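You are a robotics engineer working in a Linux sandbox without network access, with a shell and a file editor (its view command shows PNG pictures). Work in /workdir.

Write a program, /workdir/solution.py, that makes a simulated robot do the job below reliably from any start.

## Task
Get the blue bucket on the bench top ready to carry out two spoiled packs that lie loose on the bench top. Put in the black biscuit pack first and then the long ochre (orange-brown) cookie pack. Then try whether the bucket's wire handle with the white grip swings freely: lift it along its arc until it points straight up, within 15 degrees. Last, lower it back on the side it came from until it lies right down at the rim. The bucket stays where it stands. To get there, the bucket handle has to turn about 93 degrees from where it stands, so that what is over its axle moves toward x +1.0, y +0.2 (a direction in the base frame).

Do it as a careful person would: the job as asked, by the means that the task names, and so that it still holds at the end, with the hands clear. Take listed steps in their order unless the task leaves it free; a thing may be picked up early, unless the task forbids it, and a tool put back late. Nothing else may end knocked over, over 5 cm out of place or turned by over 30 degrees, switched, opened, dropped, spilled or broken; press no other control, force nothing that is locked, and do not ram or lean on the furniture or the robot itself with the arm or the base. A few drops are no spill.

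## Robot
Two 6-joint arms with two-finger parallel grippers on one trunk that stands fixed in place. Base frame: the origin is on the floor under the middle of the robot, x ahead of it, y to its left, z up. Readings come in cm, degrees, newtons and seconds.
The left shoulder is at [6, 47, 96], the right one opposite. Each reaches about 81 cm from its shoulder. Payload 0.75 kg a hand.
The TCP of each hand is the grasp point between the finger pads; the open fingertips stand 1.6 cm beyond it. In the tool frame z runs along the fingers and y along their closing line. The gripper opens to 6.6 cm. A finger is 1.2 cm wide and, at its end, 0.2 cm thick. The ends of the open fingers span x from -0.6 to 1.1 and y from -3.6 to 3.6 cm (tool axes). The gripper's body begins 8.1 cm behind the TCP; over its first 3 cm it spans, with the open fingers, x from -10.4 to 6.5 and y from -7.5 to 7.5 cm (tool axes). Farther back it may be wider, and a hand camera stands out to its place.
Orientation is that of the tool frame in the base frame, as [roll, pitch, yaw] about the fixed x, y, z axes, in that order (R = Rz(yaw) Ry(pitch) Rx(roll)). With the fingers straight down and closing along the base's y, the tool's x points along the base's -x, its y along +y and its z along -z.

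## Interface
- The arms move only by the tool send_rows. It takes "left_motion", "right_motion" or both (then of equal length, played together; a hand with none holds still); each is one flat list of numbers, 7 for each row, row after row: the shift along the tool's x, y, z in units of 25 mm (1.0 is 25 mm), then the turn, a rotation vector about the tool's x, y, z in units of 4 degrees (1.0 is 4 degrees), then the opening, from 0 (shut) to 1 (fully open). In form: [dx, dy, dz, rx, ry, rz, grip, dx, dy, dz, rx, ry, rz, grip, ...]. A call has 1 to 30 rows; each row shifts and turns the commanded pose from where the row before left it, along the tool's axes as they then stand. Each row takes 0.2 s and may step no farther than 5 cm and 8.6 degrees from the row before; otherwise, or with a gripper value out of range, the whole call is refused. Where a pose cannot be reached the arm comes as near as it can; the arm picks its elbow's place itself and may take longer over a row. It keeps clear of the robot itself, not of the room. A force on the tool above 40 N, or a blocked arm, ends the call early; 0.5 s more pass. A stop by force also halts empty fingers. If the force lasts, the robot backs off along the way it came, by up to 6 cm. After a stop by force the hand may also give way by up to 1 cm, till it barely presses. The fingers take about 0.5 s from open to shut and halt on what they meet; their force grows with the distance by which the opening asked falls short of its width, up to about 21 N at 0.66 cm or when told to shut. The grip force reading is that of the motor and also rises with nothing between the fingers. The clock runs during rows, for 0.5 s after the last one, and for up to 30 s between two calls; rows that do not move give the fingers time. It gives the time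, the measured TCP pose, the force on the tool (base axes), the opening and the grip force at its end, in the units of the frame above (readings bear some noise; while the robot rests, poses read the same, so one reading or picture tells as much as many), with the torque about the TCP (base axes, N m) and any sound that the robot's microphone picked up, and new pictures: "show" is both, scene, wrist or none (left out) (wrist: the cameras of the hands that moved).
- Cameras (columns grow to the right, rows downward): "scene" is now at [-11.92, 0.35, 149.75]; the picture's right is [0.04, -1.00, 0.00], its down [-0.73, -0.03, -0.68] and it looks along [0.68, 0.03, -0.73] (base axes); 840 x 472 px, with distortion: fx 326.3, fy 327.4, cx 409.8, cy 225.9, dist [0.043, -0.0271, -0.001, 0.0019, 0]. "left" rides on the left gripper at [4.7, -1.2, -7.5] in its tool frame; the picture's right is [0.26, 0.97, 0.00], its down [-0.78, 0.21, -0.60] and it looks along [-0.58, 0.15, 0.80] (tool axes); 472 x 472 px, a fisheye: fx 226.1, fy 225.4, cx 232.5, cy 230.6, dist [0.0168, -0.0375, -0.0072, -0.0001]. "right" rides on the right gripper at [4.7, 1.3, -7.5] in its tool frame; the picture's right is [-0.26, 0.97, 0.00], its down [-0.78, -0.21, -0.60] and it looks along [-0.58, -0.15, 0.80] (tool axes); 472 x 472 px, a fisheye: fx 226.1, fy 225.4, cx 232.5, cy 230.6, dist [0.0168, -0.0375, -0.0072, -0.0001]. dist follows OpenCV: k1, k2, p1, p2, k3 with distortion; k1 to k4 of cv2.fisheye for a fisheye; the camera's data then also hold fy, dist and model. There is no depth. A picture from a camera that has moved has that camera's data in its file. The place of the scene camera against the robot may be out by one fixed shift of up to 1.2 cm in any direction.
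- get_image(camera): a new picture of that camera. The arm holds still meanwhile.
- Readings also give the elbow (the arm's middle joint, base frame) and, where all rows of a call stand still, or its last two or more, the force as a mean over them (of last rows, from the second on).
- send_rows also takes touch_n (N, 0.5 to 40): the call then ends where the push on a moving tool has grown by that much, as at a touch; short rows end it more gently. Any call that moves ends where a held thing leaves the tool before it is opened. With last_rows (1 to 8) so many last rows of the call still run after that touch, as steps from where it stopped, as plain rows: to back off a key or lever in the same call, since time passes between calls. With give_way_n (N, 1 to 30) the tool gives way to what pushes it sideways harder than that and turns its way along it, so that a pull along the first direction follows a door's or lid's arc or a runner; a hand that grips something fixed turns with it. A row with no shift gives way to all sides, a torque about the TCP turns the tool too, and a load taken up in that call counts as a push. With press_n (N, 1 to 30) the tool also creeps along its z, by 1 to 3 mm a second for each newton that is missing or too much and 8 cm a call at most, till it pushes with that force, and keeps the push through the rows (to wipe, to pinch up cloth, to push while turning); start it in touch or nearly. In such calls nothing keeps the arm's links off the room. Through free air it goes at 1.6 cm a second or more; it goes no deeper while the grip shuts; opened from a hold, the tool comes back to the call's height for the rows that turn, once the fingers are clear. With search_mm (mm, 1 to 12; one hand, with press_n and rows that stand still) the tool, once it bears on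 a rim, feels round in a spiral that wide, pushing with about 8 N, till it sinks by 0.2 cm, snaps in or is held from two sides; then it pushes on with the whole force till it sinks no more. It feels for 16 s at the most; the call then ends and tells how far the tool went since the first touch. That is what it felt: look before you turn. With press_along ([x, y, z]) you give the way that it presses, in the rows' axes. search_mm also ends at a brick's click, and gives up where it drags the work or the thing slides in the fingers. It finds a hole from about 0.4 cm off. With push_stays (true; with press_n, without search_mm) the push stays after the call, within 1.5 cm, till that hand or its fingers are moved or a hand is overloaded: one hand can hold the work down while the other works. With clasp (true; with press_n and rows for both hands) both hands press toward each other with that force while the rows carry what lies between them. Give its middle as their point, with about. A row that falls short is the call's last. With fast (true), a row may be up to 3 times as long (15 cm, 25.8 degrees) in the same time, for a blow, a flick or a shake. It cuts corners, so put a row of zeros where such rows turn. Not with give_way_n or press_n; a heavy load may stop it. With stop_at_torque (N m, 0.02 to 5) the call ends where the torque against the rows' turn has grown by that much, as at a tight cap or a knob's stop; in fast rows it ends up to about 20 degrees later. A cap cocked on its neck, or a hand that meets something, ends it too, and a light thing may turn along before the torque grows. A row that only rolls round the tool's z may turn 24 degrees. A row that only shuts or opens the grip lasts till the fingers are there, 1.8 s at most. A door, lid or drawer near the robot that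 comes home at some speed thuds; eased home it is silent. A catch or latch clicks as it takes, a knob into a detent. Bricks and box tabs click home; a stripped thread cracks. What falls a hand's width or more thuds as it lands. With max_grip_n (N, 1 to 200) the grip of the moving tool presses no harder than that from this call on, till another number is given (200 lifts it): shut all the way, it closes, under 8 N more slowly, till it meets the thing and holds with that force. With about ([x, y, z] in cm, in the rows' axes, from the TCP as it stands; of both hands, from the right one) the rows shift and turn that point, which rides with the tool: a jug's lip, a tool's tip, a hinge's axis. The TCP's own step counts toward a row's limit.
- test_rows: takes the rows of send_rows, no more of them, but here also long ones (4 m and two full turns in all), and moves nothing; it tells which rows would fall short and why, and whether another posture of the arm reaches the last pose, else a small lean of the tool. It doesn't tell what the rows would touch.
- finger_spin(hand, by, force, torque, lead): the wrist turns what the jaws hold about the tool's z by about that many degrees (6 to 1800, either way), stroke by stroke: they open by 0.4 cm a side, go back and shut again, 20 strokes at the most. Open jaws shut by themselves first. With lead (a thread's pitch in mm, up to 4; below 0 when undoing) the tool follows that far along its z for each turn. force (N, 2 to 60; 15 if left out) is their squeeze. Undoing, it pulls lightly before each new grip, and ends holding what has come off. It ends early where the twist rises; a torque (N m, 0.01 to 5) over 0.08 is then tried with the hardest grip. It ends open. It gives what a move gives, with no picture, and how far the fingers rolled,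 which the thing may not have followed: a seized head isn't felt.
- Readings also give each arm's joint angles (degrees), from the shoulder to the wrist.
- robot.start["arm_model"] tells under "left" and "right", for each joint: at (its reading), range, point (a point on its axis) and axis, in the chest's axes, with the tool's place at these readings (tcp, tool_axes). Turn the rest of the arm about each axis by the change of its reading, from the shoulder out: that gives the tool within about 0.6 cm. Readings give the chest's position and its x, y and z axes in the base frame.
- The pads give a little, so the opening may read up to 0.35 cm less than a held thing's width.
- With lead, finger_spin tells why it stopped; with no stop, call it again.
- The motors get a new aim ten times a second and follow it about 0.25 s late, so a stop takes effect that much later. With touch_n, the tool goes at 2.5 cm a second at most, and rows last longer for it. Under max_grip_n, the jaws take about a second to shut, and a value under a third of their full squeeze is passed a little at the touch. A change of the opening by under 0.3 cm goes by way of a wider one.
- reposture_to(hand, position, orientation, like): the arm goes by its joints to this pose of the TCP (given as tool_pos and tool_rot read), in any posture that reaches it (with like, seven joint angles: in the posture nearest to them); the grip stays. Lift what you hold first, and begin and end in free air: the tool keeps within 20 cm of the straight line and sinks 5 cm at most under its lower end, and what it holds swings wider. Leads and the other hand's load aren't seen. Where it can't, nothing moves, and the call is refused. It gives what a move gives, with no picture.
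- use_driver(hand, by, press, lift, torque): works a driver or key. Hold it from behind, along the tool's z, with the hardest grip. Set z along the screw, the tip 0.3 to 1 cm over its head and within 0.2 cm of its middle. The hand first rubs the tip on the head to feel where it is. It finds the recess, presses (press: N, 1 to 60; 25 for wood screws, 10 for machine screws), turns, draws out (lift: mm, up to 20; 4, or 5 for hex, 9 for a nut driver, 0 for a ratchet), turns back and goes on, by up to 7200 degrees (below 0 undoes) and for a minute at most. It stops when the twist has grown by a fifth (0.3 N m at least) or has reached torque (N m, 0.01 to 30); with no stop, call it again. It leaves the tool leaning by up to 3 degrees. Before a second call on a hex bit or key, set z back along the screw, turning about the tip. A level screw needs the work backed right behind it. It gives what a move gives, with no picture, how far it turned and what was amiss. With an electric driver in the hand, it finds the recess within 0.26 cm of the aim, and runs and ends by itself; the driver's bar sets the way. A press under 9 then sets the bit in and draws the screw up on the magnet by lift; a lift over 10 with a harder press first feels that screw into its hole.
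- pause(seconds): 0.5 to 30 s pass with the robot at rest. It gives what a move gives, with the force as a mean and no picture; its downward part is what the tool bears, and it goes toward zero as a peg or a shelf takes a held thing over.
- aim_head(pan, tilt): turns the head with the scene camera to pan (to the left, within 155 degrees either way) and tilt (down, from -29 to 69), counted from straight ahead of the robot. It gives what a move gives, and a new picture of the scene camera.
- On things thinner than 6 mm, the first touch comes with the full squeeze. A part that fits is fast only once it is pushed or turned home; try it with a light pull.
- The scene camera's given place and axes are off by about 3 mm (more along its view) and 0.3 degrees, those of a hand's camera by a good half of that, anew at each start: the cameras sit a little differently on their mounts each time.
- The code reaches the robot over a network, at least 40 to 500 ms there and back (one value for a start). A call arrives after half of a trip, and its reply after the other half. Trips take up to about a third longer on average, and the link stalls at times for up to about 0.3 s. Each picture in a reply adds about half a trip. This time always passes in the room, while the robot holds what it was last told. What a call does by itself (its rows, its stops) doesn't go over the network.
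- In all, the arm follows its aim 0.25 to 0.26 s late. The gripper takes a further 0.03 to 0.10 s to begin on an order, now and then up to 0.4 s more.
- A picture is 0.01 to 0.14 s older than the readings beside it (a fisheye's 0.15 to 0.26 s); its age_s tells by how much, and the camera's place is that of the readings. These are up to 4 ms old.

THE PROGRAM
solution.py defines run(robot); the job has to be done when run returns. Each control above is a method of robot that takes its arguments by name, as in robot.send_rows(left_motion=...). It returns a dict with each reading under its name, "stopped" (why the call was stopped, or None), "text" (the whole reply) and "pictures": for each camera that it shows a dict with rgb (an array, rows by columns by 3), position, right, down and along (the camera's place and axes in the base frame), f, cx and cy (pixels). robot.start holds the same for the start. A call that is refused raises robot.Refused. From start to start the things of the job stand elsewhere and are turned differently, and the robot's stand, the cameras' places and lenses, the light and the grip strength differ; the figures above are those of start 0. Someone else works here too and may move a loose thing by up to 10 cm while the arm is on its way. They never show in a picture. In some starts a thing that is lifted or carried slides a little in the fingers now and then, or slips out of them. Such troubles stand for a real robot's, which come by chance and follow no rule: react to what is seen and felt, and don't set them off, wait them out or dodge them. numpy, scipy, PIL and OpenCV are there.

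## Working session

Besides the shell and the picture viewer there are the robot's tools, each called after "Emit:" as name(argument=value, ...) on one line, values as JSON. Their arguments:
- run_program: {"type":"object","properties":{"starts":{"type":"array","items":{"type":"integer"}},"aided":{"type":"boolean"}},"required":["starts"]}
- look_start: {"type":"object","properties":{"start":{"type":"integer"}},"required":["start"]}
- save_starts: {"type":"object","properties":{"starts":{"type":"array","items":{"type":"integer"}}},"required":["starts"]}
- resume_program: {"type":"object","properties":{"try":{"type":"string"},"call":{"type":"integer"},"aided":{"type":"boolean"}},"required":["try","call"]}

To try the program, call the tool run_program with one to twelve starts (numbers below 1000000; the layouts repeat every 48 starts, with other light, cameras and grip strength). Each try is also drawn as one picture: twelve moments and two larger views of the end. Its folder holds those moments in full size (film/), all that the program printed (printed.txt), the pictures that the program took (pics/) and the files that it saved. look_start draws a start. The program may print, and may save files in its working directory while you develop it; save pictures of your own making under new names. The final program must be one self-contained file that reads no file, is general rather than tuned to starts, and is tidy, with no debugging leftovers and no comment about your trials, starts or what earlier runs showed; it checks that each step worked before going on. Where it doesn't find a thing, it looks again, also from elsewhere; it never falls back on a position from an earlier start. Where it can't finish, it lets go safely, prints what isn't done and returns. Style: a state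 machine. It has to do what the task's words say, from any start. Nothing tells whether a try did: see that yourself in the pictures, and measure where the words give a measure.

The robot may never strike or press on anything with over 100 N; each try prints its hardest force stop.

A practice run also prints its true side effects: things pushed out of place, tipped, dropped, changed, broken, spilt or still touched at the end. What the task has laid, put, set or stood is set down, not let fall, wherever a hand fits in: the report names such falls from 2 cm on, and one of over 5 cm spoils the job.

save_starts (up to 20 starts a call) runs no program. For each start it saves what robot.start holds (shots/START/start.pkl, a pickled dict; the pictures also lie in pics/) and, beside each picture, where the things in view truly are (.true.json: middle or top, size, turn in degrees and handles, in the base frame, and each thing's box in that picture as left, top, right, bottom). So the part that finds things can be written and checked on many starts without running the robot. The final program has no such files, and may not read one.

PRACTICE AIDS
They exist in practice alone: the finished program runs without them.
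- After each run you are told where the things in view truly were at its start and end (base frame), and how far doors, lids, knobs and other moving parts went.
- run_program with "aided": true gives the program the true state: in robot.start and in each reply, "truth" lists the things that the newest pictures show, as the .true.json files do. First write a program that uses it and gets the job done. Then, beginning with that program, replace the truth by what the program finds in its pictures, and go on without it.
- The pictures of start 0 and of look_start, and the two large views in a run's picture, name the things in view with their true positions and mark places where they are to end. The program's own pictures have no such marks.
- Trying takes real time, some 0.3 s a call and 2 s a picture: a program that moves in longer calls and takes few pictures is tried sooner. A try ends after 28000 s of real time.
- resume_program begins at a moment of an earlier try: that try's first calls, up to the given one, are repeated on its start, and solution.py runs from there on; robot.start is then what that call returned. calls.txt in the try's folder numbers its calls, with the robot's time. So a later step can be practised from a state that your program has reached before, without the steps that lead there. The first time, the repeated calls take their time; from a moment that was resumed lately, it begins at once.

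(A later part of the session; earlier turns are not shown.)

```bash
cd /workdir; cat dev/src/40_plan.py dev/src/45_handle.py
```

```text
# ---------------------------------------------------------------- planning

APPROACH, LEAST_GAP, SAFE_PRICE = 9.0, 0.3, 6.5
LEANS = np.arange(-30.0, 31.0, 10.0)


def search(cost, guess, spread, rounds=20, count=96):
    """The cheapest vector that a cloud of trials finds as it drifts and shrinks, and its cost."""
    rng = np.random.default_rng(0)
    best = mean = np.asarray(guess, float)
    cov = np.diag(np.broadcast_to(spread, mean.shape) ** 2.0)
    for _ in range(rounds):
        trials = rng.multivariate_normal(mean, cov, count, method="eigh")
        trials[0] = best
        costs = np.nan_to_num(cost(trials), nan=1e6)
        elite = trials[np.argsort(costs)[:count // 6]]
        cov = 0.4 * cov + 0.6 * (elite - mean).T @ (elite - mean) / len(elite)
        best, mean = elite[0], elite.mean(0)
    return best, costs.min()


def short_of(value, wanted):
    return np.maximum(wanted - value, 0)


def tightness(gap):
    """A cost that sets in gently at a gap of 2.5 cm and steeply at 1 cm."""
    return 0.6 * short_of(gap, 2.5) + 5 * short_of(gap, 1.0)


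def hand_points(side, q, opening, held=None):
    """Points on the fingers and on what they hold."""
    shape = finger_points(opening)
    return carried(shape if held is None else np.vstack([shape, held.outline()]), *tool_pose(side, q))


def self_gap(side, q):
    """How far the palm keeps from the arm's own forearm and shoulder."""
    forearm, _, _, tool = link_poses(side, q)
    palm = carried(PALM_SHAPE, *tool)
    along_arm = (palm - forearm[0][..., None, :]) @ forearm[1]
    to_forearm = np.hypot(np.hypot(along_arm[..., 0], along_arm[..., 1]), short_of(FOREARM, along_arm[..., 2])) - 4.0
    to_shoulder = np.linalg.norm((palm - SHOULDER[side])[..., :2], axis=-1) - 12.0
    return np.minimum(to_forearm, to_shoulder).min(-1)


def free_gap(world, side, q, opening=FULL_OPENING, held=None):
    """The least gap round the arm in the open. Only the fingers and their load may come down to the bench."""
    arm, hand = arm_points(side, q), hand_points(side, q, opening, held)
    gaps = (world.clearance(np.concatenate([arm, hand], -2)).min(-1), self_gap(side, q) + 2.0,
            arm[..., 2].min(-1) - BENCH_Z, joint_slack(q) * 5 + 4.0)
    return np.min(gaps, 0)


def bucket_gap(world, side, q, held=None):
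    """The least gap round the arm as it reaches into the bucket. What it holds may brush the wall."""
    arm, bucket = arm_points(side, q), world.bucket
    links, palm = arm[..., :-len(PALM_SHAPE), :], arm[..., -len(PALM_SHAPE):, :]
    fingers = hand_points(side, q, FULL_OPENING)
    over_rim = bucket.inside(links) + 3 * short_of(RIM_RADIUS + 1.5, bucket.polar(links)[0])
    gaps = [over_rim.min(-1), bucket.inside(palm).min(-1),
            bucket.inside(fingers).min(-1), fingers[..., 2].min(-1) - FLOOR_Z + 1.5,
            world.around(arm[..., ::3, :]).min(-1), self_gap(side, q) + 2.0, joint_slack(q) * 5 + 4.0]
    if held is not None:
        load = carried(held.outline(), *tool_pose(side, q))
        gaps.append((bucket.inside(load) + np.interp(load[..., 2], (FLOOR_Z + 8, RIM_Z - 4), (1.5, -0.8))).min(-1))
    return np.min(gaps, 0)


def straight(side, q, shift, count=6):
    """Postures that shift the tool along a straight line."""
    pos, axes = tool_pose(side, q)
    return joints_for(side, between(pos, pos + shift, count), axes[..., None, :, :])


def plan_transit(world, side, start, goal, opening=FULL_OPENING, held=None):
    """Postures that lead through the open from one posture to another, or None."""
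    def gaps(path):
        low = hand_points(side, path, opening, held)[..., 2].min(-1) - BENCH_Z
        return np.minimum(free_gap(world, side, path, opening, held), low)

    def through(via, count):
        first, second = between(start + 0 * via, via, count), between(via, goal + 0 * via, count)
        return np.concatenate([first, second[..., 1:, :]], -2)

    def cost(via):
        length = np.linalg.norm(via - start, axis=-1) + np.linalg.norm(via - goal, axis=-1)
        path = through(via, 9)
        lack = short_of(gaps(path), 4.0)
        return 3 * lack.max(-1) + lack.mean(-1) + overstrain(side, path) + 0.01 * length

    needed = min(gaps(np.array([start, goal])).min() - 0.4, 3.0)
    direct = between(start, goal, 40)
    if gaps(direct).min() >= needed and overstrain(side, direct) == 0:
        return np.array([start, goal])
    middle = (start + goal) / 2
    best = None
    for shoulder, elbow in (middle[1:3], (0.0, min(start[2], goal[2])), (-25.0, 75.0)):
        guess = np.concatenate([middle[:1], [shoulder, elbow], middle[3:]])
        via, _ = search(cost, guess, (15, 15, 15, 25, 20, 25), rounds=7, count=42)
        path = through(via, 30)
        merit = min(gaps(path).min(), needed) - 0.2 * overstrain(side, path)
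        if best is None or merit > best[0]:
            best = merit, path
        if merit >= needed - 0.1:
            break
    return best[1][::29] if gaps(best[1]).min() >= min(needed, 1.5) else None


@dataclass(frozen=True)
class Hold:
    """A way to take a standing pack across its thickness: how far from its middle, and how steeply the hand comes."""
    offset: float
    slope: float
    camera_down: bool = True

    def axes(self, lean):
        return turn(0, lean) @ turn(1, -90.0 - self.slope) @ turn(2, 180.0 * self.camera_down)

    def on_pack(self, kind, lean, flat):
        """The tool's pose in the pack's own axes."""
        return np.array([self.offset, 0, kind.grasp_height - kind.width / 2]), self.axes(lean)

    def tool_pose(self, kind, places, lean=0.0, flat=False):
        """For packs that rest at these places (x, y and the bearing of the end that is taken)."""
        pack, (pos, axes) = Pack.resting(kind, 0, 0, 0, flat), self.on_pack(kind, lean, flat)
        yaw = turn(2, places[..., 2])
        return places * [1, 1, 0] + pack.centre + apply(yaw @ pack.axes, pos), yaw @ pack.axes @ axes

    def held(self, kind):
        return Pack.resting(kind, 0, 0, 0).seen_from(*self.tool_pose(kind, np.zeros(3)))


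class Scoop(Hold):
    """A flat pack is wider than the fingers open. It is pinched across a long edge, and stood up by a quarter turn."""

    def on_pack(self, kind, lean, flat):
        axes = self.axes(lean / 4 - 45.0)
        lower_tip = np.array([self.offset, 0.3 - kind.thickness / 2, kind.width / 2 + (-0.3 if flat else 0.4)])
        return lower_tip - 1.6 * axes[..., 2] + FULL_OPENING / 2 * axes[..., 1] * np.sign(axes[..., 1:2, 1]), axes


HOLDS = (Hold(0, 90), Hold(1, 65), Hold(1.5, 45), Hold(2.5, 70), Hold(2.5, 70, False), Hold(3.5, 75, False),
         Hold(3.5, 75), Hold(4, 62), Hold(4.5, 50), Hold(5, 40))
# More ways to take a pack that is only to be stood elsewhere, for where there is little room.
SPARE_HOLDS = tuple(Hold(offset, slope, camera_down) for offset in (1, 3, 5) for slope in (25, 50, 68, 85, 100, 118)
                    for camera_down in (True, False))
SCOOPS = tuple(Scoop(0, slope, camera_down) for slope in (50, 70, 90, 110, 130) for camera_down in (True, False))


def deepest_posture(world, side, held, under=None):
    """The posture in which to let go of a pack in the bucket, across a pack that lies there; and its cost.

    That is how far its middle may then sink, and more where the pack stands steeply or the arm has little room.
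    """
    def cost(q):
        pos, axes = tool_pose(side, q)
        load, length = carried(held.outline(), pos, axes), axes @ held.axes[:, 0]
        sinking = load[..., 2].mean(-1) - FLOOR_Z - held.kind.thickness / 2
        price = (5 * short_of(load[..., 2].min(-1), FLOOR_Z - 0.3) + 12 * short_of(0.64, np.abs(length[..., 2]))
                 + tightness(bucket_gap(world, side, q, held)) + 0.3 * short_of(q[..., 2], JOINT_LOW[2] + 4))
        if under is not None:
            across = np.abs(wrap(bearing(length) - under.yaw, 180))
            sinking = np.maximum(sinking - under.kind.thickness, 0.5 * sinking - 2) + 0.15 * short_of(across, 60)
            price += 5 * short_of(under.box.distance(load).min(-1), -0.6) + 0.75 * under.kind.thickness
        return price + sinking

    toward = unit((world.bucket.foot - SHOULDER[side]) * [1, 1, 0])
    reach = min(np.linalg.norm((world.bucket.foot - SHOULDER[side])[:2]) - 6, 54)
    axes = turn(2, bearing(toward)) @ turn(1, 160.0)
    guess = joints_for(side, SHOULDER[side] + reach * toward + 24 * UP + HAND_LENGTH * axes[:, 2], axes)
    found = [search(cost, np.append(guess[:5], twist), (2, 4, 6, 8, 8, 25), rounds=30) for twist in (0, -110, 110)]
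    return min(found, key=lambda f: f[1])


def way_out(world, side, q, held):
    """Postures that draw the hand and its load out of the bucket. A stretched arm keeps straightening as it rises."""
    def lowest(p):
        return hand_points(side, p, FULL_OPENING, held)[..., 2].min(-1)

    def cost(p):
        last = path[-1]
        bending = short_of(last[2] - 0.3, p[..., 2]) * (friction_force(side, last) > 32)
        return (3 * short_of(lowest(p), lowest(last) + 2.0) + tightness(bucket_gap(world, side, p, held)) + bending
                + 0.01 * (((p - last) * (2, 1, 1, 1, 1, 0.6)) ** 2).sum(-1))

    path = [q]
    while lowest(path[-1]) < RIM_Z + 4:
        if len(path) > 30:
            raise Trouble("there is no way between the bucket's floor and its mouth")
        path.append(search(cost, path[-1], (1, 3, 4, 3, 4, 4), rounds=10, count=60)[0])


def grasp_paths(world, side, pos, axes):
    """Postures that come in to tool poses along the fingers, and that lift from there; and their least gap."""
    axes = axes[..., None, :, :]
    approach = joints_for(side, between(pos - APPROACH * axes[..., 0, :, 2], pos, 5), axes)
    lift = joints_for(side, between(pos, pos + 5 * UP, 3), axes)
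    both = np.concatenate([approach, lift], -2)
    good = followable(both)
    gap = np.full(good.shape, -9.0)
    if good.any():
        gap[good] = free_gap(world, side, both[good]).min(-1)
    return approach, lift, gap


@dataclass(frozen=True, eq=False)
class Move:
    """An arm, its hold on a pack, and the posture in which it lets go: in the bucket, or else on the bench."""
    side: str
    hold: Hold
    goal: np.ndarray
    price: float
    into_bucket: bool = True


def ways_into_bucket(world, kind, under):
    """The best move into the bucket for each arm and each hold, the cheapest first."""
    found = [(side, hold, *deepest_posture(world, side, hold.held(kind), under)) for side in SHOULDER for hold in HOLDS]
    return sorted((Move(side, hold, q, price + 0.12 * hold.offset) for side, hold, q, price in found), key=lambda m: m.price)


def grasps(world, side, hold, kind, places, leans=LEANS, flat=False):
    """For a pack at each place, the approach with the best sideways lean, the lift, and their cost."""
    places = np.repeat(np.asarray(places, float)[:, None], len(leans), 1)
    approach, lift, gap = grasp_paths(world, side, *hold.tool_pose(kind, places, leans, flat))
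    twisted = 0.001 * np.abs(np.nan_to_num(approach[..., -1, 3:])).sum(-1)
    strain = 0.3 * np.maximum(overstrain(side, approach), overstrain(side, lift))
    askew = (leans / 24) ** 2 * (1 + hold.offset / 2)
    price = np.where(gap > LEAST_GAP, 1.5 * tightness(gap) + askew + twisted + strain, np.inf)
    best = np.arange(len(places)), price.argmin(1)
    return approach[best], lift[best], price[best]


def best_grasp(world, side, hold, pack):
    """The approach to the handier end or side of a pack, the lift, and their cost."""
    found = grasps(world, side, hold, pack.kind, [(*pack.centre[:2], pack.yaw + end) for end in (0, 180)], flat=pack.flat)
    return tuple(part[found[2].argmin()] for part in found)


def free_places(world, kind):
    """Places round the bucket where a pack can stand clear of everything."""
    x, y, _ = world.bucket.foot
    low, high = (world.carton[0] + BENCH_FRONT, y - 40, 0), (x + 5, y + 40, 360)
    places = np.random.default_rng(0).uniform(low, high, (6000, 3))
    points = carried(Pack.resting(kind, 0, 0, 0).outline(), places * [1, 1, 0], turn(2, places[:, 2]))
    return places[(world.on_bench(points).min(-1) > 1.5) & (world.clearance(points).min(-1) > 2)][:900]


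def plan_staging(world, pack, takers):
    """A move that stands the pack on a free part of the bench, from where one of these moves can take it; or None."""
    kind, places, moves = pack.kind, free_places(world, pack.kind), []
    onward = np.min([move.price + grasps(world, move.side, move.hold, kind, places, LEANS[1::2])[2]
                     for move in takers], 0) + 0.3 * short_of(world.on_bench(places), 8)
    for side, shoulder in SHOULDER.items():
        best = np.argsort(onward + 10 * (np.linalg.norm((places - shoulder)[:, :2], axis=1) > 75))[:80]
        both_ends = np.vstack([places[best], places[best] + [0, 0, 180]])
        firsts = [(best_grasp(world, side, hold, pack)[2] + 0.01 * abs(hold.slope - 90) + 0.1 * hold.offset, hold)
                  for hold in (SCOOPS if pack.flat else HOLDS + SPARE_HOLDS)]
        for first, hold in sorted(firsts, key=lambda f: f[0])[:12]:
            if first < np.inf:
                approach, _, price = grasps(world, side, hold, kind, both_ends, np.zeros(1))
                price += np.tile(onward[best], 2) + first
                moves.append(Move(side, hold, approach[price.argmin(), -1], price.min(), into_bucket=False))
    return min((move for move in moves if move.price < np.inf), key=lambda move: move.price, default=None)


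def choose_move(world, pack, ways, may_stage):
    """Straight into the bucket if the pack can be set down low enough that way, else to a better place; or None."""
    safe = max(SAFE_PRICE, ways[0].price + 0.6)
    good = [move for move in ways if move.price <= safe]
    if pack.flat:
        from_above = [replace(ways[0], side=side, hold=HOLDS[0]) for side in SHOULDER]
        return plan_staging(world, pack, good[:5]) or plan_staging(world, pack, from_above)
    priced = [(best_grasp(world, move.side, move.hold, pack)[2], move) for move in ways]
    options = [(awkward + move.price, move) for awkward, move in priced if move in good and awkward < 1.5]
    if not options:
        options = [(awkward + move.price + 3 * short_of(safe, move.price), move) for awkward, move in priced]
        staging = plan_staging(world, pack, good[:5]) if may_stage else None
        if staging is not None:
            options.append((staging.price + 1.5, staging))
    price, move = min(options, key=lambda option: option[0])
    return move if price < np.inf else None


def overlook(world, side, target, height, guesses):
    """A posture, like one of the guesses, in which the hand's camera looks down on a place from about this height."""
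    def cost(q, guess):
        pos, axes = tool_pose(side, q)
        eye = pos + apply(axes, (4.7, 0, -7.5))
        sight = apply(inverse(axes), unit(target - eye))
        aside = np.abs(np.degrees(np.arctan2(-sight[..., 0], sight[..., 2])) - 32)
        return (0.3 * np.abs(eye[..., 2] - target[2] - height) + 0.4 * np.linalg.norm((eye - target)[..., :2], axis=-1)
                + 0.3 * short_of(16, aside) + 30 * sight[..., 1] ** 2 + 0.01 * np.linalg.norm(q - guess, axis=-1)
                + 2 * tightness(free_gap(world, side, q) - 1.5))

    found = [search(lambda q: cost(q, guess), guess, (5, 12, 15, 15, 20, 30), rounds=14, count=60) for guess in guesses]
    return min(found, key=lambda f: f[1])[0]


def lookouts(world, side, target, count):
    """Postures, each far from the others, in which the hand points at a place from well clear of everything."""
    q = np.random.default_rng(0).uniform([-85, -30, 30, -120, 20, -130], [85, 45, 130, 120, 112, 130], (60000, 6))
    pos, axes = tool_pose(side, q)
    reach = np.linalg.norm(target - pos, axis=1)
    aimed = ((target - pos) * axes[..., 2]).sum(1) > 0.97 * reach
    q = q[aimed & (reach > 25) & (reach < 40) & (pos[:, 2] > BENCH_Z + 15)]
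    points = np.concatenate([arm_points(side, q), hand_points(side, q, FULL_OPENING)], -2)
    q = q[(world.clearance(points).min(-1) > 6) & (free_gap(world, side, q) > 3.5)]
    chosen = [HOME]
    while len(chosen) <= min(count, len(q)):
        apart = np.linalg.norm((q[:, None] - np.array(chosen)) * (3, 2, 2, 1, 1.5, 0.7), axis=-1).min(1)
        chosen.append(q[apart.argmax()])
    return sorted(chosen[1:], key=lambda p: p[5])


# ---------------------------------------------------------------- planning the handle's swing

TOP_LIFT, WIRE_OPENING, CAGE_OPENING = 85.0, 1.7, 1.0
# How far the fingertips reach past the wire's middle as they pinch it at the rim, and how much farther above it.
BITE, CAGE_DEPTH = 0.36, 0.6
# Heights of the wire over the rim at which the hand stops and corrects itself while it passes there.
RIM_STEPS = np.array([-1.6, -0.8, 0.0, 0.8, 1.8])
OVER_RIM = len(RIM_STEPS)


@dataclass(frozen=True, eq=False)
class Swing:
    """A way to pinch the wire with the very fingertips, which have to pass the rim, and to turn with it.

    Its shape: the place along the wire, the hand's slant to the wire, and its tilt at the rim and at the top.
    """
    side: str
    flip: int
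    shape: np.ndarray

    @property
    def loose(self):
        """Whether the fingers ease off above the rim. Near the axle they would lever the bucket about if they did."""
        return abs(self.shape[0]) < 55

    def lifts(self):
        """The handle's angles at rest, at the steps past the rim and along its arc."""
        lever = WIRE_RADIUS * np.cos(np.radians(self.shape[..., :1]))
        low = np.degrees(np.arcsin(np.clip((RIM_Z + RIM_STEPS - AXLE_Z) / lever, -0.9, 0.9)))
        return np.concatenate([0 * lever + REST_LIFT, low, between(low[..., -1:], 0 * lever + TOP_LIFT, 8)[..., 1:, 0]], -1)

    def poses(self, bucket, bite=BITE):
        """The tool's poses at these lifts, with a corner of the fingertips this far past the wire's middle."""
        along, slant, first, last = np.moveaxis(self.shape[..., None, :], -1, 0)
        lift = self.lifts()
        tilt = first + (last - first) * (lift - REST_LIFT) / (TOP_LIFT - REST_LIFT)
        pads = bucket.handle_axes(lift) @ turn(2, along) @ turn(1, tilt)
        axes = pads @ turn(2, slant) @ np.array([[0, 0, -1], [-self.flip, 0, 0], [0, self.flip, 0]])
        depth = bite - 0.5 * np.abs(np.sin(np.radians(slant)))
        tip = bucket.wire(along + 0 * lift, lift) - depth[..., None] * pads[..., 0]
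        return tip - apply(axes, [0.4, 0, 1.6]), axes

    def outward(self, bucket, stage):
        """The direction in the handle's plane in which the wire lies from the middle of the axle."""
        return unit(bucket.wire(self.shape[0], self.lifts()[stage]) - bucket.axle)

    def postures(self, bucket, bite=BITE):
        """Those that come in round the resting wire, and those that hold it at each of its lifts."""
        pos, axes = self.poses(bucket, bite)
        out = heading(bucket.yaw + self.shape[..., 0])
        closing, fingers = axes[..., 0, :, 1], axes[..., 0, :, 2]
        away = unit(out - closing * (out * closing).sum(-1, keepdims=True) - fingers)
        approach = between(pos[..., 0, :] + 5 * away, pos[..., 0, :], 4)
        return joints_for(self.side, approach, axes[..., :1, :, :]), joints_for(self.side, pos, axes)

    def room(self, bucket):
        """How near to the bucket's axis the fingertips pass the rim."""
        pos, axes = self.poses(bucket)
        tips = finger_points(0.4)
        r, z = bucket.polar(carried(tips[tips[:, 2] > -1], pos[..., :6, :], axes[..., :6, :, :]))
        return (r + short_of(RIM_Z, z) + short_of(z, RIM_Z - 1.5)).min((-1, -2))

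    def gap(self, world, path):
        """The least gap round the arm in these postures, but for that between the fingertips and the bucket."""
        points, fingers = arm_points(self.side, path), hand_points(self.side, path, WIRE_OPENING)
        roots = fingers[..., finger_points(0)[:, 2] < -1, :]
        gaps = (world.clearance(points).min(-1), world.around(fingers[..., ::2, :]).min(-1),
                world.bucket.outside(roots).min(-1) + 1.5,
                self_gap(self.side, path) + 2.0, points[..., 2].min(-1) - BENCH_Z, joint_slack(path) * 0.5 + 1.5)
        return np.min(gaps, 0).min(-1)


def plan_swings(world):
    """Ways to swing the handle, the best first."""
    def cost(swing):
        approach, lifting = swing.postures(world.bucket)
        path = np.concatenate([approach[:, :1], lifting], -2)
        steps = np.nan_to_num(np.abs(np.diff(path, axis=-2)), nan=0).max((-1, -2))
        unreached, (along, slant, first, last) = np.isnan(path).any(-1).mean(-1), swing.shape.T
        awkward = (slant / 45) ** 4 + (first / 25) ** 4 + (last / 45) ** 4 + ((last - first) / 25) ** 2
        place = short_of(abs(along), 27) + short_of(30, abs(along)) ** 2 / 300 + short_of(76, abs(along))
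        gap, reached = np.full(len(path), -3.0), unreached == 0
        if reached.any():
            gap[reached] = np.maximum(swing.gap(world, path[reached][:, [0, 1, 3, 5, 6, 9, 11, 13]]), -3)
        strain = 0.05 * short_of(25, steps) + overstrain(swing.side, lifting) + short_of(joint_slack(path).min(-1), 1)
        return (awkward + place + strain + 30 * unreached + 15 * short_of(swing.room(world.bucket), 14.14)
                + 2 * tightness(gap - 0.5) + 30 * short_of(gap, 0.7))

    def refined(swing, spread, rounds):
        shape, price = search(lambda shapes: cost(replace(swing, shape=shapes)), swing.shape, spread, rounds, 48)
        return price, replace(swing, shape=shape)

    spread = np.array([10, 25, 15, 20])
    rough = [refined(Swing(side, flip, np.array([along, 0.6 * along, 0, 0])), spread, 7)
             for side in SHOULDER for along in (35, -35, 70, -70) for flip in (1, -1)]
    fine = [refined(swing, spread / 3, 10) for _, swing in sorted(rough, key=lambda f: f[0])[:4]]
    paths = [(swing, np.vstack(swing.postures(world.bucket))) for _, swing in sorted(fine, key=lambda f: f[0])]
    return [swing for swing, path in paths if followable(path) and swing.gap(world, path) > 0.5]
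```

```bash
cd /workdir; cat dev/src/50_arm.py dev/dbg.py dev/lg2.py
```

```text
# ---------------------------------------------------------------- moving the arms

STOP_LOW = np.array([-174.0, -100.0, 22.0, -174.0, 4.0, -174.0])
STOP_HIGH = np.array([174.0, 69.0, 175.0, 174.0, 125.0, 174.0])


class ForceStop(Trouble):
    """The robot ended a motion because of the force that it read."""


class Arm:
    """Takes an arm through true postures: it allows for the errors that the survey has found, and for friction."""

    def __init__(self, robot, side, survey):
        self.robot, self.side, self.survey = robot, side, survey
        self.read(robot.start)
        pos, angles = (np.round(robot.start[side + key]) for key in ("_tool_pos", "_tool_rot"))
        self.command = joints_for(side, pos, Rotation.from_euler("xyz", angles, degrees=True).as_matrix())
        self.sense, self.trim = np.zeros(6), np.zeros(6)
        self.opening = FULL_OPENING if self.width > FULL_OPENING - 0.3 else self.width

    def read(self, reply):
        pos = np.array(reply[self.side + "_tool_pos"], float)
        axes = Rotation.from_euler("xyz", reply[self.side + "_tool_rot"], degrees=True).as_matrix()
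        wrist = pos - HAND_LENGTH * axes[:, 2] - SHOULDER[self.side]
        self.reading = joints_for(self.side, pos - unit(wrist) * short_of(WRIST_REACH, np.linalg.norm(wrist)), axes)
        self.width = reply[self.side + "_grip_width"]
        self.squeeze = reply[self.side + "_finger_force"]
        self.reply = reply

    def errors(self, q):
        return joint_errors(self.side, q, self.survey.state[Survey.JOINTS[self.side]])

    @property
    def posture(self):
        return self.reading + self.errors(self.reading)

    @property
    def pose(self):
        return tool_pose(self.side, self.posture)

    def send(self, commands, openings, **options):
        """One row for each commanded posture."""
        pos, axes = tool_pose(self.side, np.vstack([self.command, commands]))
        rows = np.column_stack([apply(inverse(axes[:-1]), np.diff(pos, axis=0)) / 2.5,
                                to_rotvec(inverse(axes[:-1]) @ axes[1:]) / 4, openings / FULL_OPENING])
        try:
            reply = self.robot.send_rows(**{self.side + "_motion": rows.ravel().tolist()}, **options)
        except self.robot.Refused as refusal:
            raise Trouble(f"the {self.side} arm's rows were refused: {refusal}") from None
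        self.read(reply)
        self.command = self.reading if reply["stopped"] else commands[-1]
        if reply["stopped"]:
            raise (ForceStop if "force" in reply["stopped"] else Trouble)(f"the {self.side} arm was {reply['stopped']}")

    def follow(self, path, step=3.5):
        """Go through the postures. As the joints' friction alone can set off a stop, try once more, gently."""
        path = np.vstack([self.posture, path])
        try:
            self.drive(path[1:], step)
        except ForceStop:
            legs = np.linalg.norm(between(path[:-1], path[1:], 30) - self.posture, axis=-1).min(-1)
            self.drive(path[legs.argmin() + 1:], min(step, 1.0))

    def drive(self, path, step):
        """Send the rows that lead through the postures, by at most step cm and twice as many degrees a row."""
        corners, dense = np.vstack([self.posture, path]), [self.command]
        for a, b in zip(corners, corners[1:]):
            self.sense = np.where(np.abs(b - a) > 0.15, np.sign(b - a), self.sense)
            leg = between(a, b, int(np.abs(b - a).max()) + 2)[1:]
            leg = leg - self.errors(leg) + command_lead(self.side, leg, self.sense) + self.trim
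            dense.append(np.clip(leg, STOP_LOW, STOP_HIGH))
        dense = np.vstack(dense)
        pos, axes = tool_pose(self.side, dense)
        effort = np.max([np.linalg.norm(np.diff(pos, axis=0), axis=1), np.abs(np.diff(dense, axis=0)).max(1) / 2.5,
                         np.linalg.norm(to_rotvec(inverse(axes[:-1]) @ axes[1:]), axis=1) / 2], 0)
        way = np.concatenate([[0], np.cumsum(effort + 1e-6)])
        ease = np.ones(int(way[-1] / step) + 2)
        ease[[0, -1]] = 0.5
        marks = np.cumsum(ease) / ease.sum() * way[-1]
        commands = np.column_stack([np.interp(marks, way, joint) for joint in dense.T])
        for batch in np.array_split(commands, (len(commands) + 29) // 30):
            self.send(batch, np.full(len(batch), self.opening))
        if self.off(corners[-1]) > 4.5:
            self.command = self.reading
            raise Trouble(f"the {self.side} arm did not get where it was sent")

    def miss(self, q):
        return self.pose[0] - tool_pose(self.side, q)[0]

    def off(self, q):
        return np.linalg.norm(self.miss(q))

    def learn(self, q):
        """Lead the next commands by a share of what the joints have missed this posture by."""
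        trim = self.trim + 0.7 * (q - self.posture)
        shift = np.linalg.norm(tool_pose(self.side, q + trim)[0] - tool_pose(self.side, q)[0])
        self.trim = trim / max(1.0, shift / 1.5, np.abs(trim).max() / 5)

    def settle(self, q, exactly_along=None):
        """Correct the arm till it is close to a posture, and closer still along one direction."""
        for _ in range(4 if exactly_along is None else 10):
            if self.off(q) < 0.25 and (exactly_along is None or abs(self.miss(q) @ exactly_along) < 0.05):
                break
            self.learn(q)
            self.follow([q])

    def creep(self, path):
        """Go through close postures one by one, and learn from each."""
        for q in path:
            self.follow([q], 1.5)
            self.learn(q)

    def travel(self, world, goal, held=None, step=3.5):
        """Go through the open to a posture, by way of the resting posture if there is no nearer way."""
        for stops in ([self.posture, goal], [self.posture, HOME, goal]):
            legs = [plan_transit(world, self.side, a, b, self.opening, held) for a, b in zip(stops, stops[1:])]
            if all(leg is not None for leg in legs):
                self.trim = np.zeros(6)
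                return self.follow(np.vstack([leg[1:] for leg in legs]), step)
        raise Trouble(f"there is no free way for the {self.side} arm")

    def set_opening(self, opening, rows=2, **options):
        openings = np.linspace(self.opening, opening, rows + 1)[1:]
        self.opening = opening
        self.send(np.tile(self.command, (rows, 1)), openings, **options)

    def shut(self, force):
        """Close the fingers, and tell the width of what they hold. A soft thing may pass for lost while it yields."""
        try:
            self.set_opening(0.0, max_grip_n=force)
        except Trouble:
            self.set_opening(0.0, max_grip_n=force)
        self.rest()
        return self.width

    def ease_open(self, opening):
        """Open so slowly that what is held slides down between the fingers."""
        self.opening = max(self.opening, self.width - 0.3)
        if opening > self.opening:
            self.set_opening(opening, rows=22)

    def rest(self):
        self.read(self.robot.pause(seconds=0.5))

    def look(self):
        """A view of the hand's camera, once the arm is at rest."""
        self.rest()
        picture = self.robot.get_image(camera=self.side)["pictures"][self.side]
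        return View.of_hand(self.side, picture, self.reading, max(self.width, self.opening))


# ---- dev only: log states, readings and views
import builtins, pickle, time
np.set_printoptions(precision=2, suppress=True, linewidth=190)
_LOG = dict(views=[], reads=[])
def log(*a):
    with open('log.txt', 'a') as f: builtins.print(*a, file=f)
def print(*a):
    builtins.print(*[str(x)[:110] for x in a]); log('>>', *a)
def _truth(J, tag):
    if 'truth' not in J.robot.start: return
    for cam in (J.arm.side,):
        T = J.robot.get_image(camera=cam).get('truth', [])
        o = [(t['name'][:6], t.get('now') if 'handle' in t['name'] else (t.get('centre'), t.get('top_z'), t.get('yaw'))) for t in T if any(k in t['name'] for k in ('bucket', 'biscuit pack', 'cookie pack')) and t.get('centre', [0, 0, 0])[1] > -60]
        log('      TRUE', tag, cam, *o)
def _wrap_state(name):
    old = getattr(Job, name)
    def f(self):
        t0 = time.process_time(); global _J; _J = self
        try: return old(self)
        finally:
            A = self.arm; x = ''
            if name in ('locate', 'reach', 'seek') and self.pack is not None: x = (self.pack.centre[:2], int(self.pack.yaw), self.pack.flat)
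            if name == 'choose' and self.move: x = (self.move.side, self.move.hold, round(float(self.move.price), 1), self.move.into_bucket)
            if name == 'check_bucket' and self.under: x = (self.under.centre[:2], int(self.under.yaw)); _truth(self, 'in')
            if name == 'plan_swing' and self.swing: x = (self.swing.side, self.swing.flip, self.swing.shape.round(), self.world.bucket)
            if name == 'calibrate': x = (self.survey.state[Survey.JOINTS[A.side]].round(1), self.survey.bucket)
            log(name, 't%.0f' % A.reply['t'], 'cpu%.0f' % (time.process_time() - t0), A.side[0], A.pose[0].round(1), 'w', A.width, x)
            pickle.dump(_LOG, open('dbg.pkl', 'wb'))
    f.__name__ = name; setattr(Job, name, f)
for _n in 'survey_bench calibrate locate seek choose reach grasp put_in set_down check_bucket plan_swing pinch pass_rim raise_handle lower_handle check_handle recover give_up leave_wire inspect aim_anew'.split():
    if hasattr(Job, _n): _wrap_state(_n)
def _hook(owner, name, after):
    old = owner[name] if isinstance(owner, dict) else getattr(owner, name)
    def f(*a, **k):
        r = old(*a, **k); after(r, *a, **k); return r
    owner.__setitem__(name, f) if isinstance(owner, dict) else setattr(owner, name, f)
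def _keep(tag, view, cam, **k):
    _LOG['views'].append(dict(tag=tag, name=view.name, cam=cam, opening=max(_J.arm.width, _J.arm.opening), raw=view.cam, posture=view.posture, bucket=(_J.survey.bucket.foot, _J.survey.bucket.yaw), carton=_J.world.carton if _J.world else None, **k))
def _p(p): return p and (p.kind.name[0], p.centre, p.axes)
_hook(globals(), 'pack_share', lambda r, p, v, c, w: (log('   share %.2f' % r), _keep('share', v, c, pack=_p(p), r=r)))
_hook(globals(), 'find_pack', lambda r, k, v, c, w, b=None: (_keep('find', v, c, kind=k.name[0], pack=_p(r), before=_p(b)), v.name != 'scene' and log('   seen', r and (r.centre[:2], int(r.yaw), r.flat))))
_hook(globals(), 'find_in_bucket', lambda r, k, v, c, b: _keep('peer', v, c, pack=_p(r)))
_hook(Arm, 'shut', lambda r, A, f: log('   shut', r, A.squeeze, A.pose[0]))
_hook(Survey, 'add', lambda r, S, v, **k: r or log('   view rejected', v.name))
_hook(Arm, 'read', lambda r, A, d: (_LOG['reads'].append((A.side, d['t'], A.reading, getattr(A, 'command', None), d[A.side + '_wrist_force'], d.get('stopped'), A.width)), d.get('stopped') and log('   STOP', A.reading.round(), d['stopped'][:90]), d.get('sound') and log('   sound', d['t'], d['sound'])))
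_hook(Job, 'tilt', lambda r, J: J.stage is not None and (np.linalg.norm(r - J.upright) > 1.5 or J.arm.off(J.wire_posture(J.stage)) > .55) and log('   stage', J.stage, 'tilt', (r - J.upright).round(1), 'err %.1f' % J.arm.off(J.wire_posture(J.stage)), 'w', J.arm.width, 'bite %.2f' % J.bite))
_hook(Job, 'pinch_at', lambda r, J, s: log('   pinch_at', s, r, 'bite %.2f' % J.bite, 'out %.2f' % (J.arm.miss(J.wire_posture(s)) @ J.swing.outward(J.world.bucket, s))))
_ease = Arm.ease_open
def _ease_open(A, o):
    log('   release at', A.pose[0], 'err', A.pose[0] - tool_pose(A.side, _J.move.goal)[0], 'w', A.width, 'planned COM', _J.held.moved_to(*A.pose).centre); _truth(_J, 'held'); _ease(A, o)
Arm.ease_open = _ease_open
# lg2.py runprefix : bucket position after each phase, release errors, handle events
import sys,glob,re
for d in sorted(glob.glob(f'/workdir/runs/{sys.argv[1]}*')):
    o=[d.split('/')[-1][4:]]
    for l in open(d+'/log.txt'):
        l=re.sub(r'\s+',' ',re.sub(r'np\.\w+\((.*?)\)|array\((.*?)\)',lambda m:m.group(1) or m.group(2),l.strip())).replace('[ ','[')
        if l.startswith('choose') and 'Hold' in l: m=re.search(r"'(\w)\w+', \w+\(offset=([\d.]+), slope=(\d+).*\), ([\d.]+), (\w)",l); o.append('%s(%s,%s)%s%s'%m.groups())
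        if l.startswith('release'): m=re.search(r'err (\[.*?\]) w ([\d.]+)',l); e=[float(x) for x in m.group(1)[1:-1].split()]; o.append('err%.1f,z%.1f'%((e[0]**2+e[1]**2)**.5,e[2]))
        if l.startswith('TRUE'):
            t=l.split()[1]; b=re.search(r"'bucket', \(\[([-\d.]+), ([-\d.]+)",l); z=re.findall(r"'(c[ho])\w+', \(\[[-\d.]+, [-\d.]+, ([\d.]+)",l)
            o.append(t[0]+':'+'/'.join(x[1] for x in z)+(' B%s,%s'%b.groups() if b else ''))
        if l.startswith('plan_swing'): m=re.search(r"'(\w)\w+', (-?1), (\[.*?\])",l); o.append('SW '+' '.join(m.groups()) if m else 'SW none')
        if l.startswith('pinch_at') or l.startswith('stage') or l.startswith('STOP') or 'Trouble' in l or l.startswith('sound'): o.append(l.replace('pinch_at','P').replace('True','T').replace('bite ','').replace('Trouble in ','')[:70])
    print(' | '.join(o))
```

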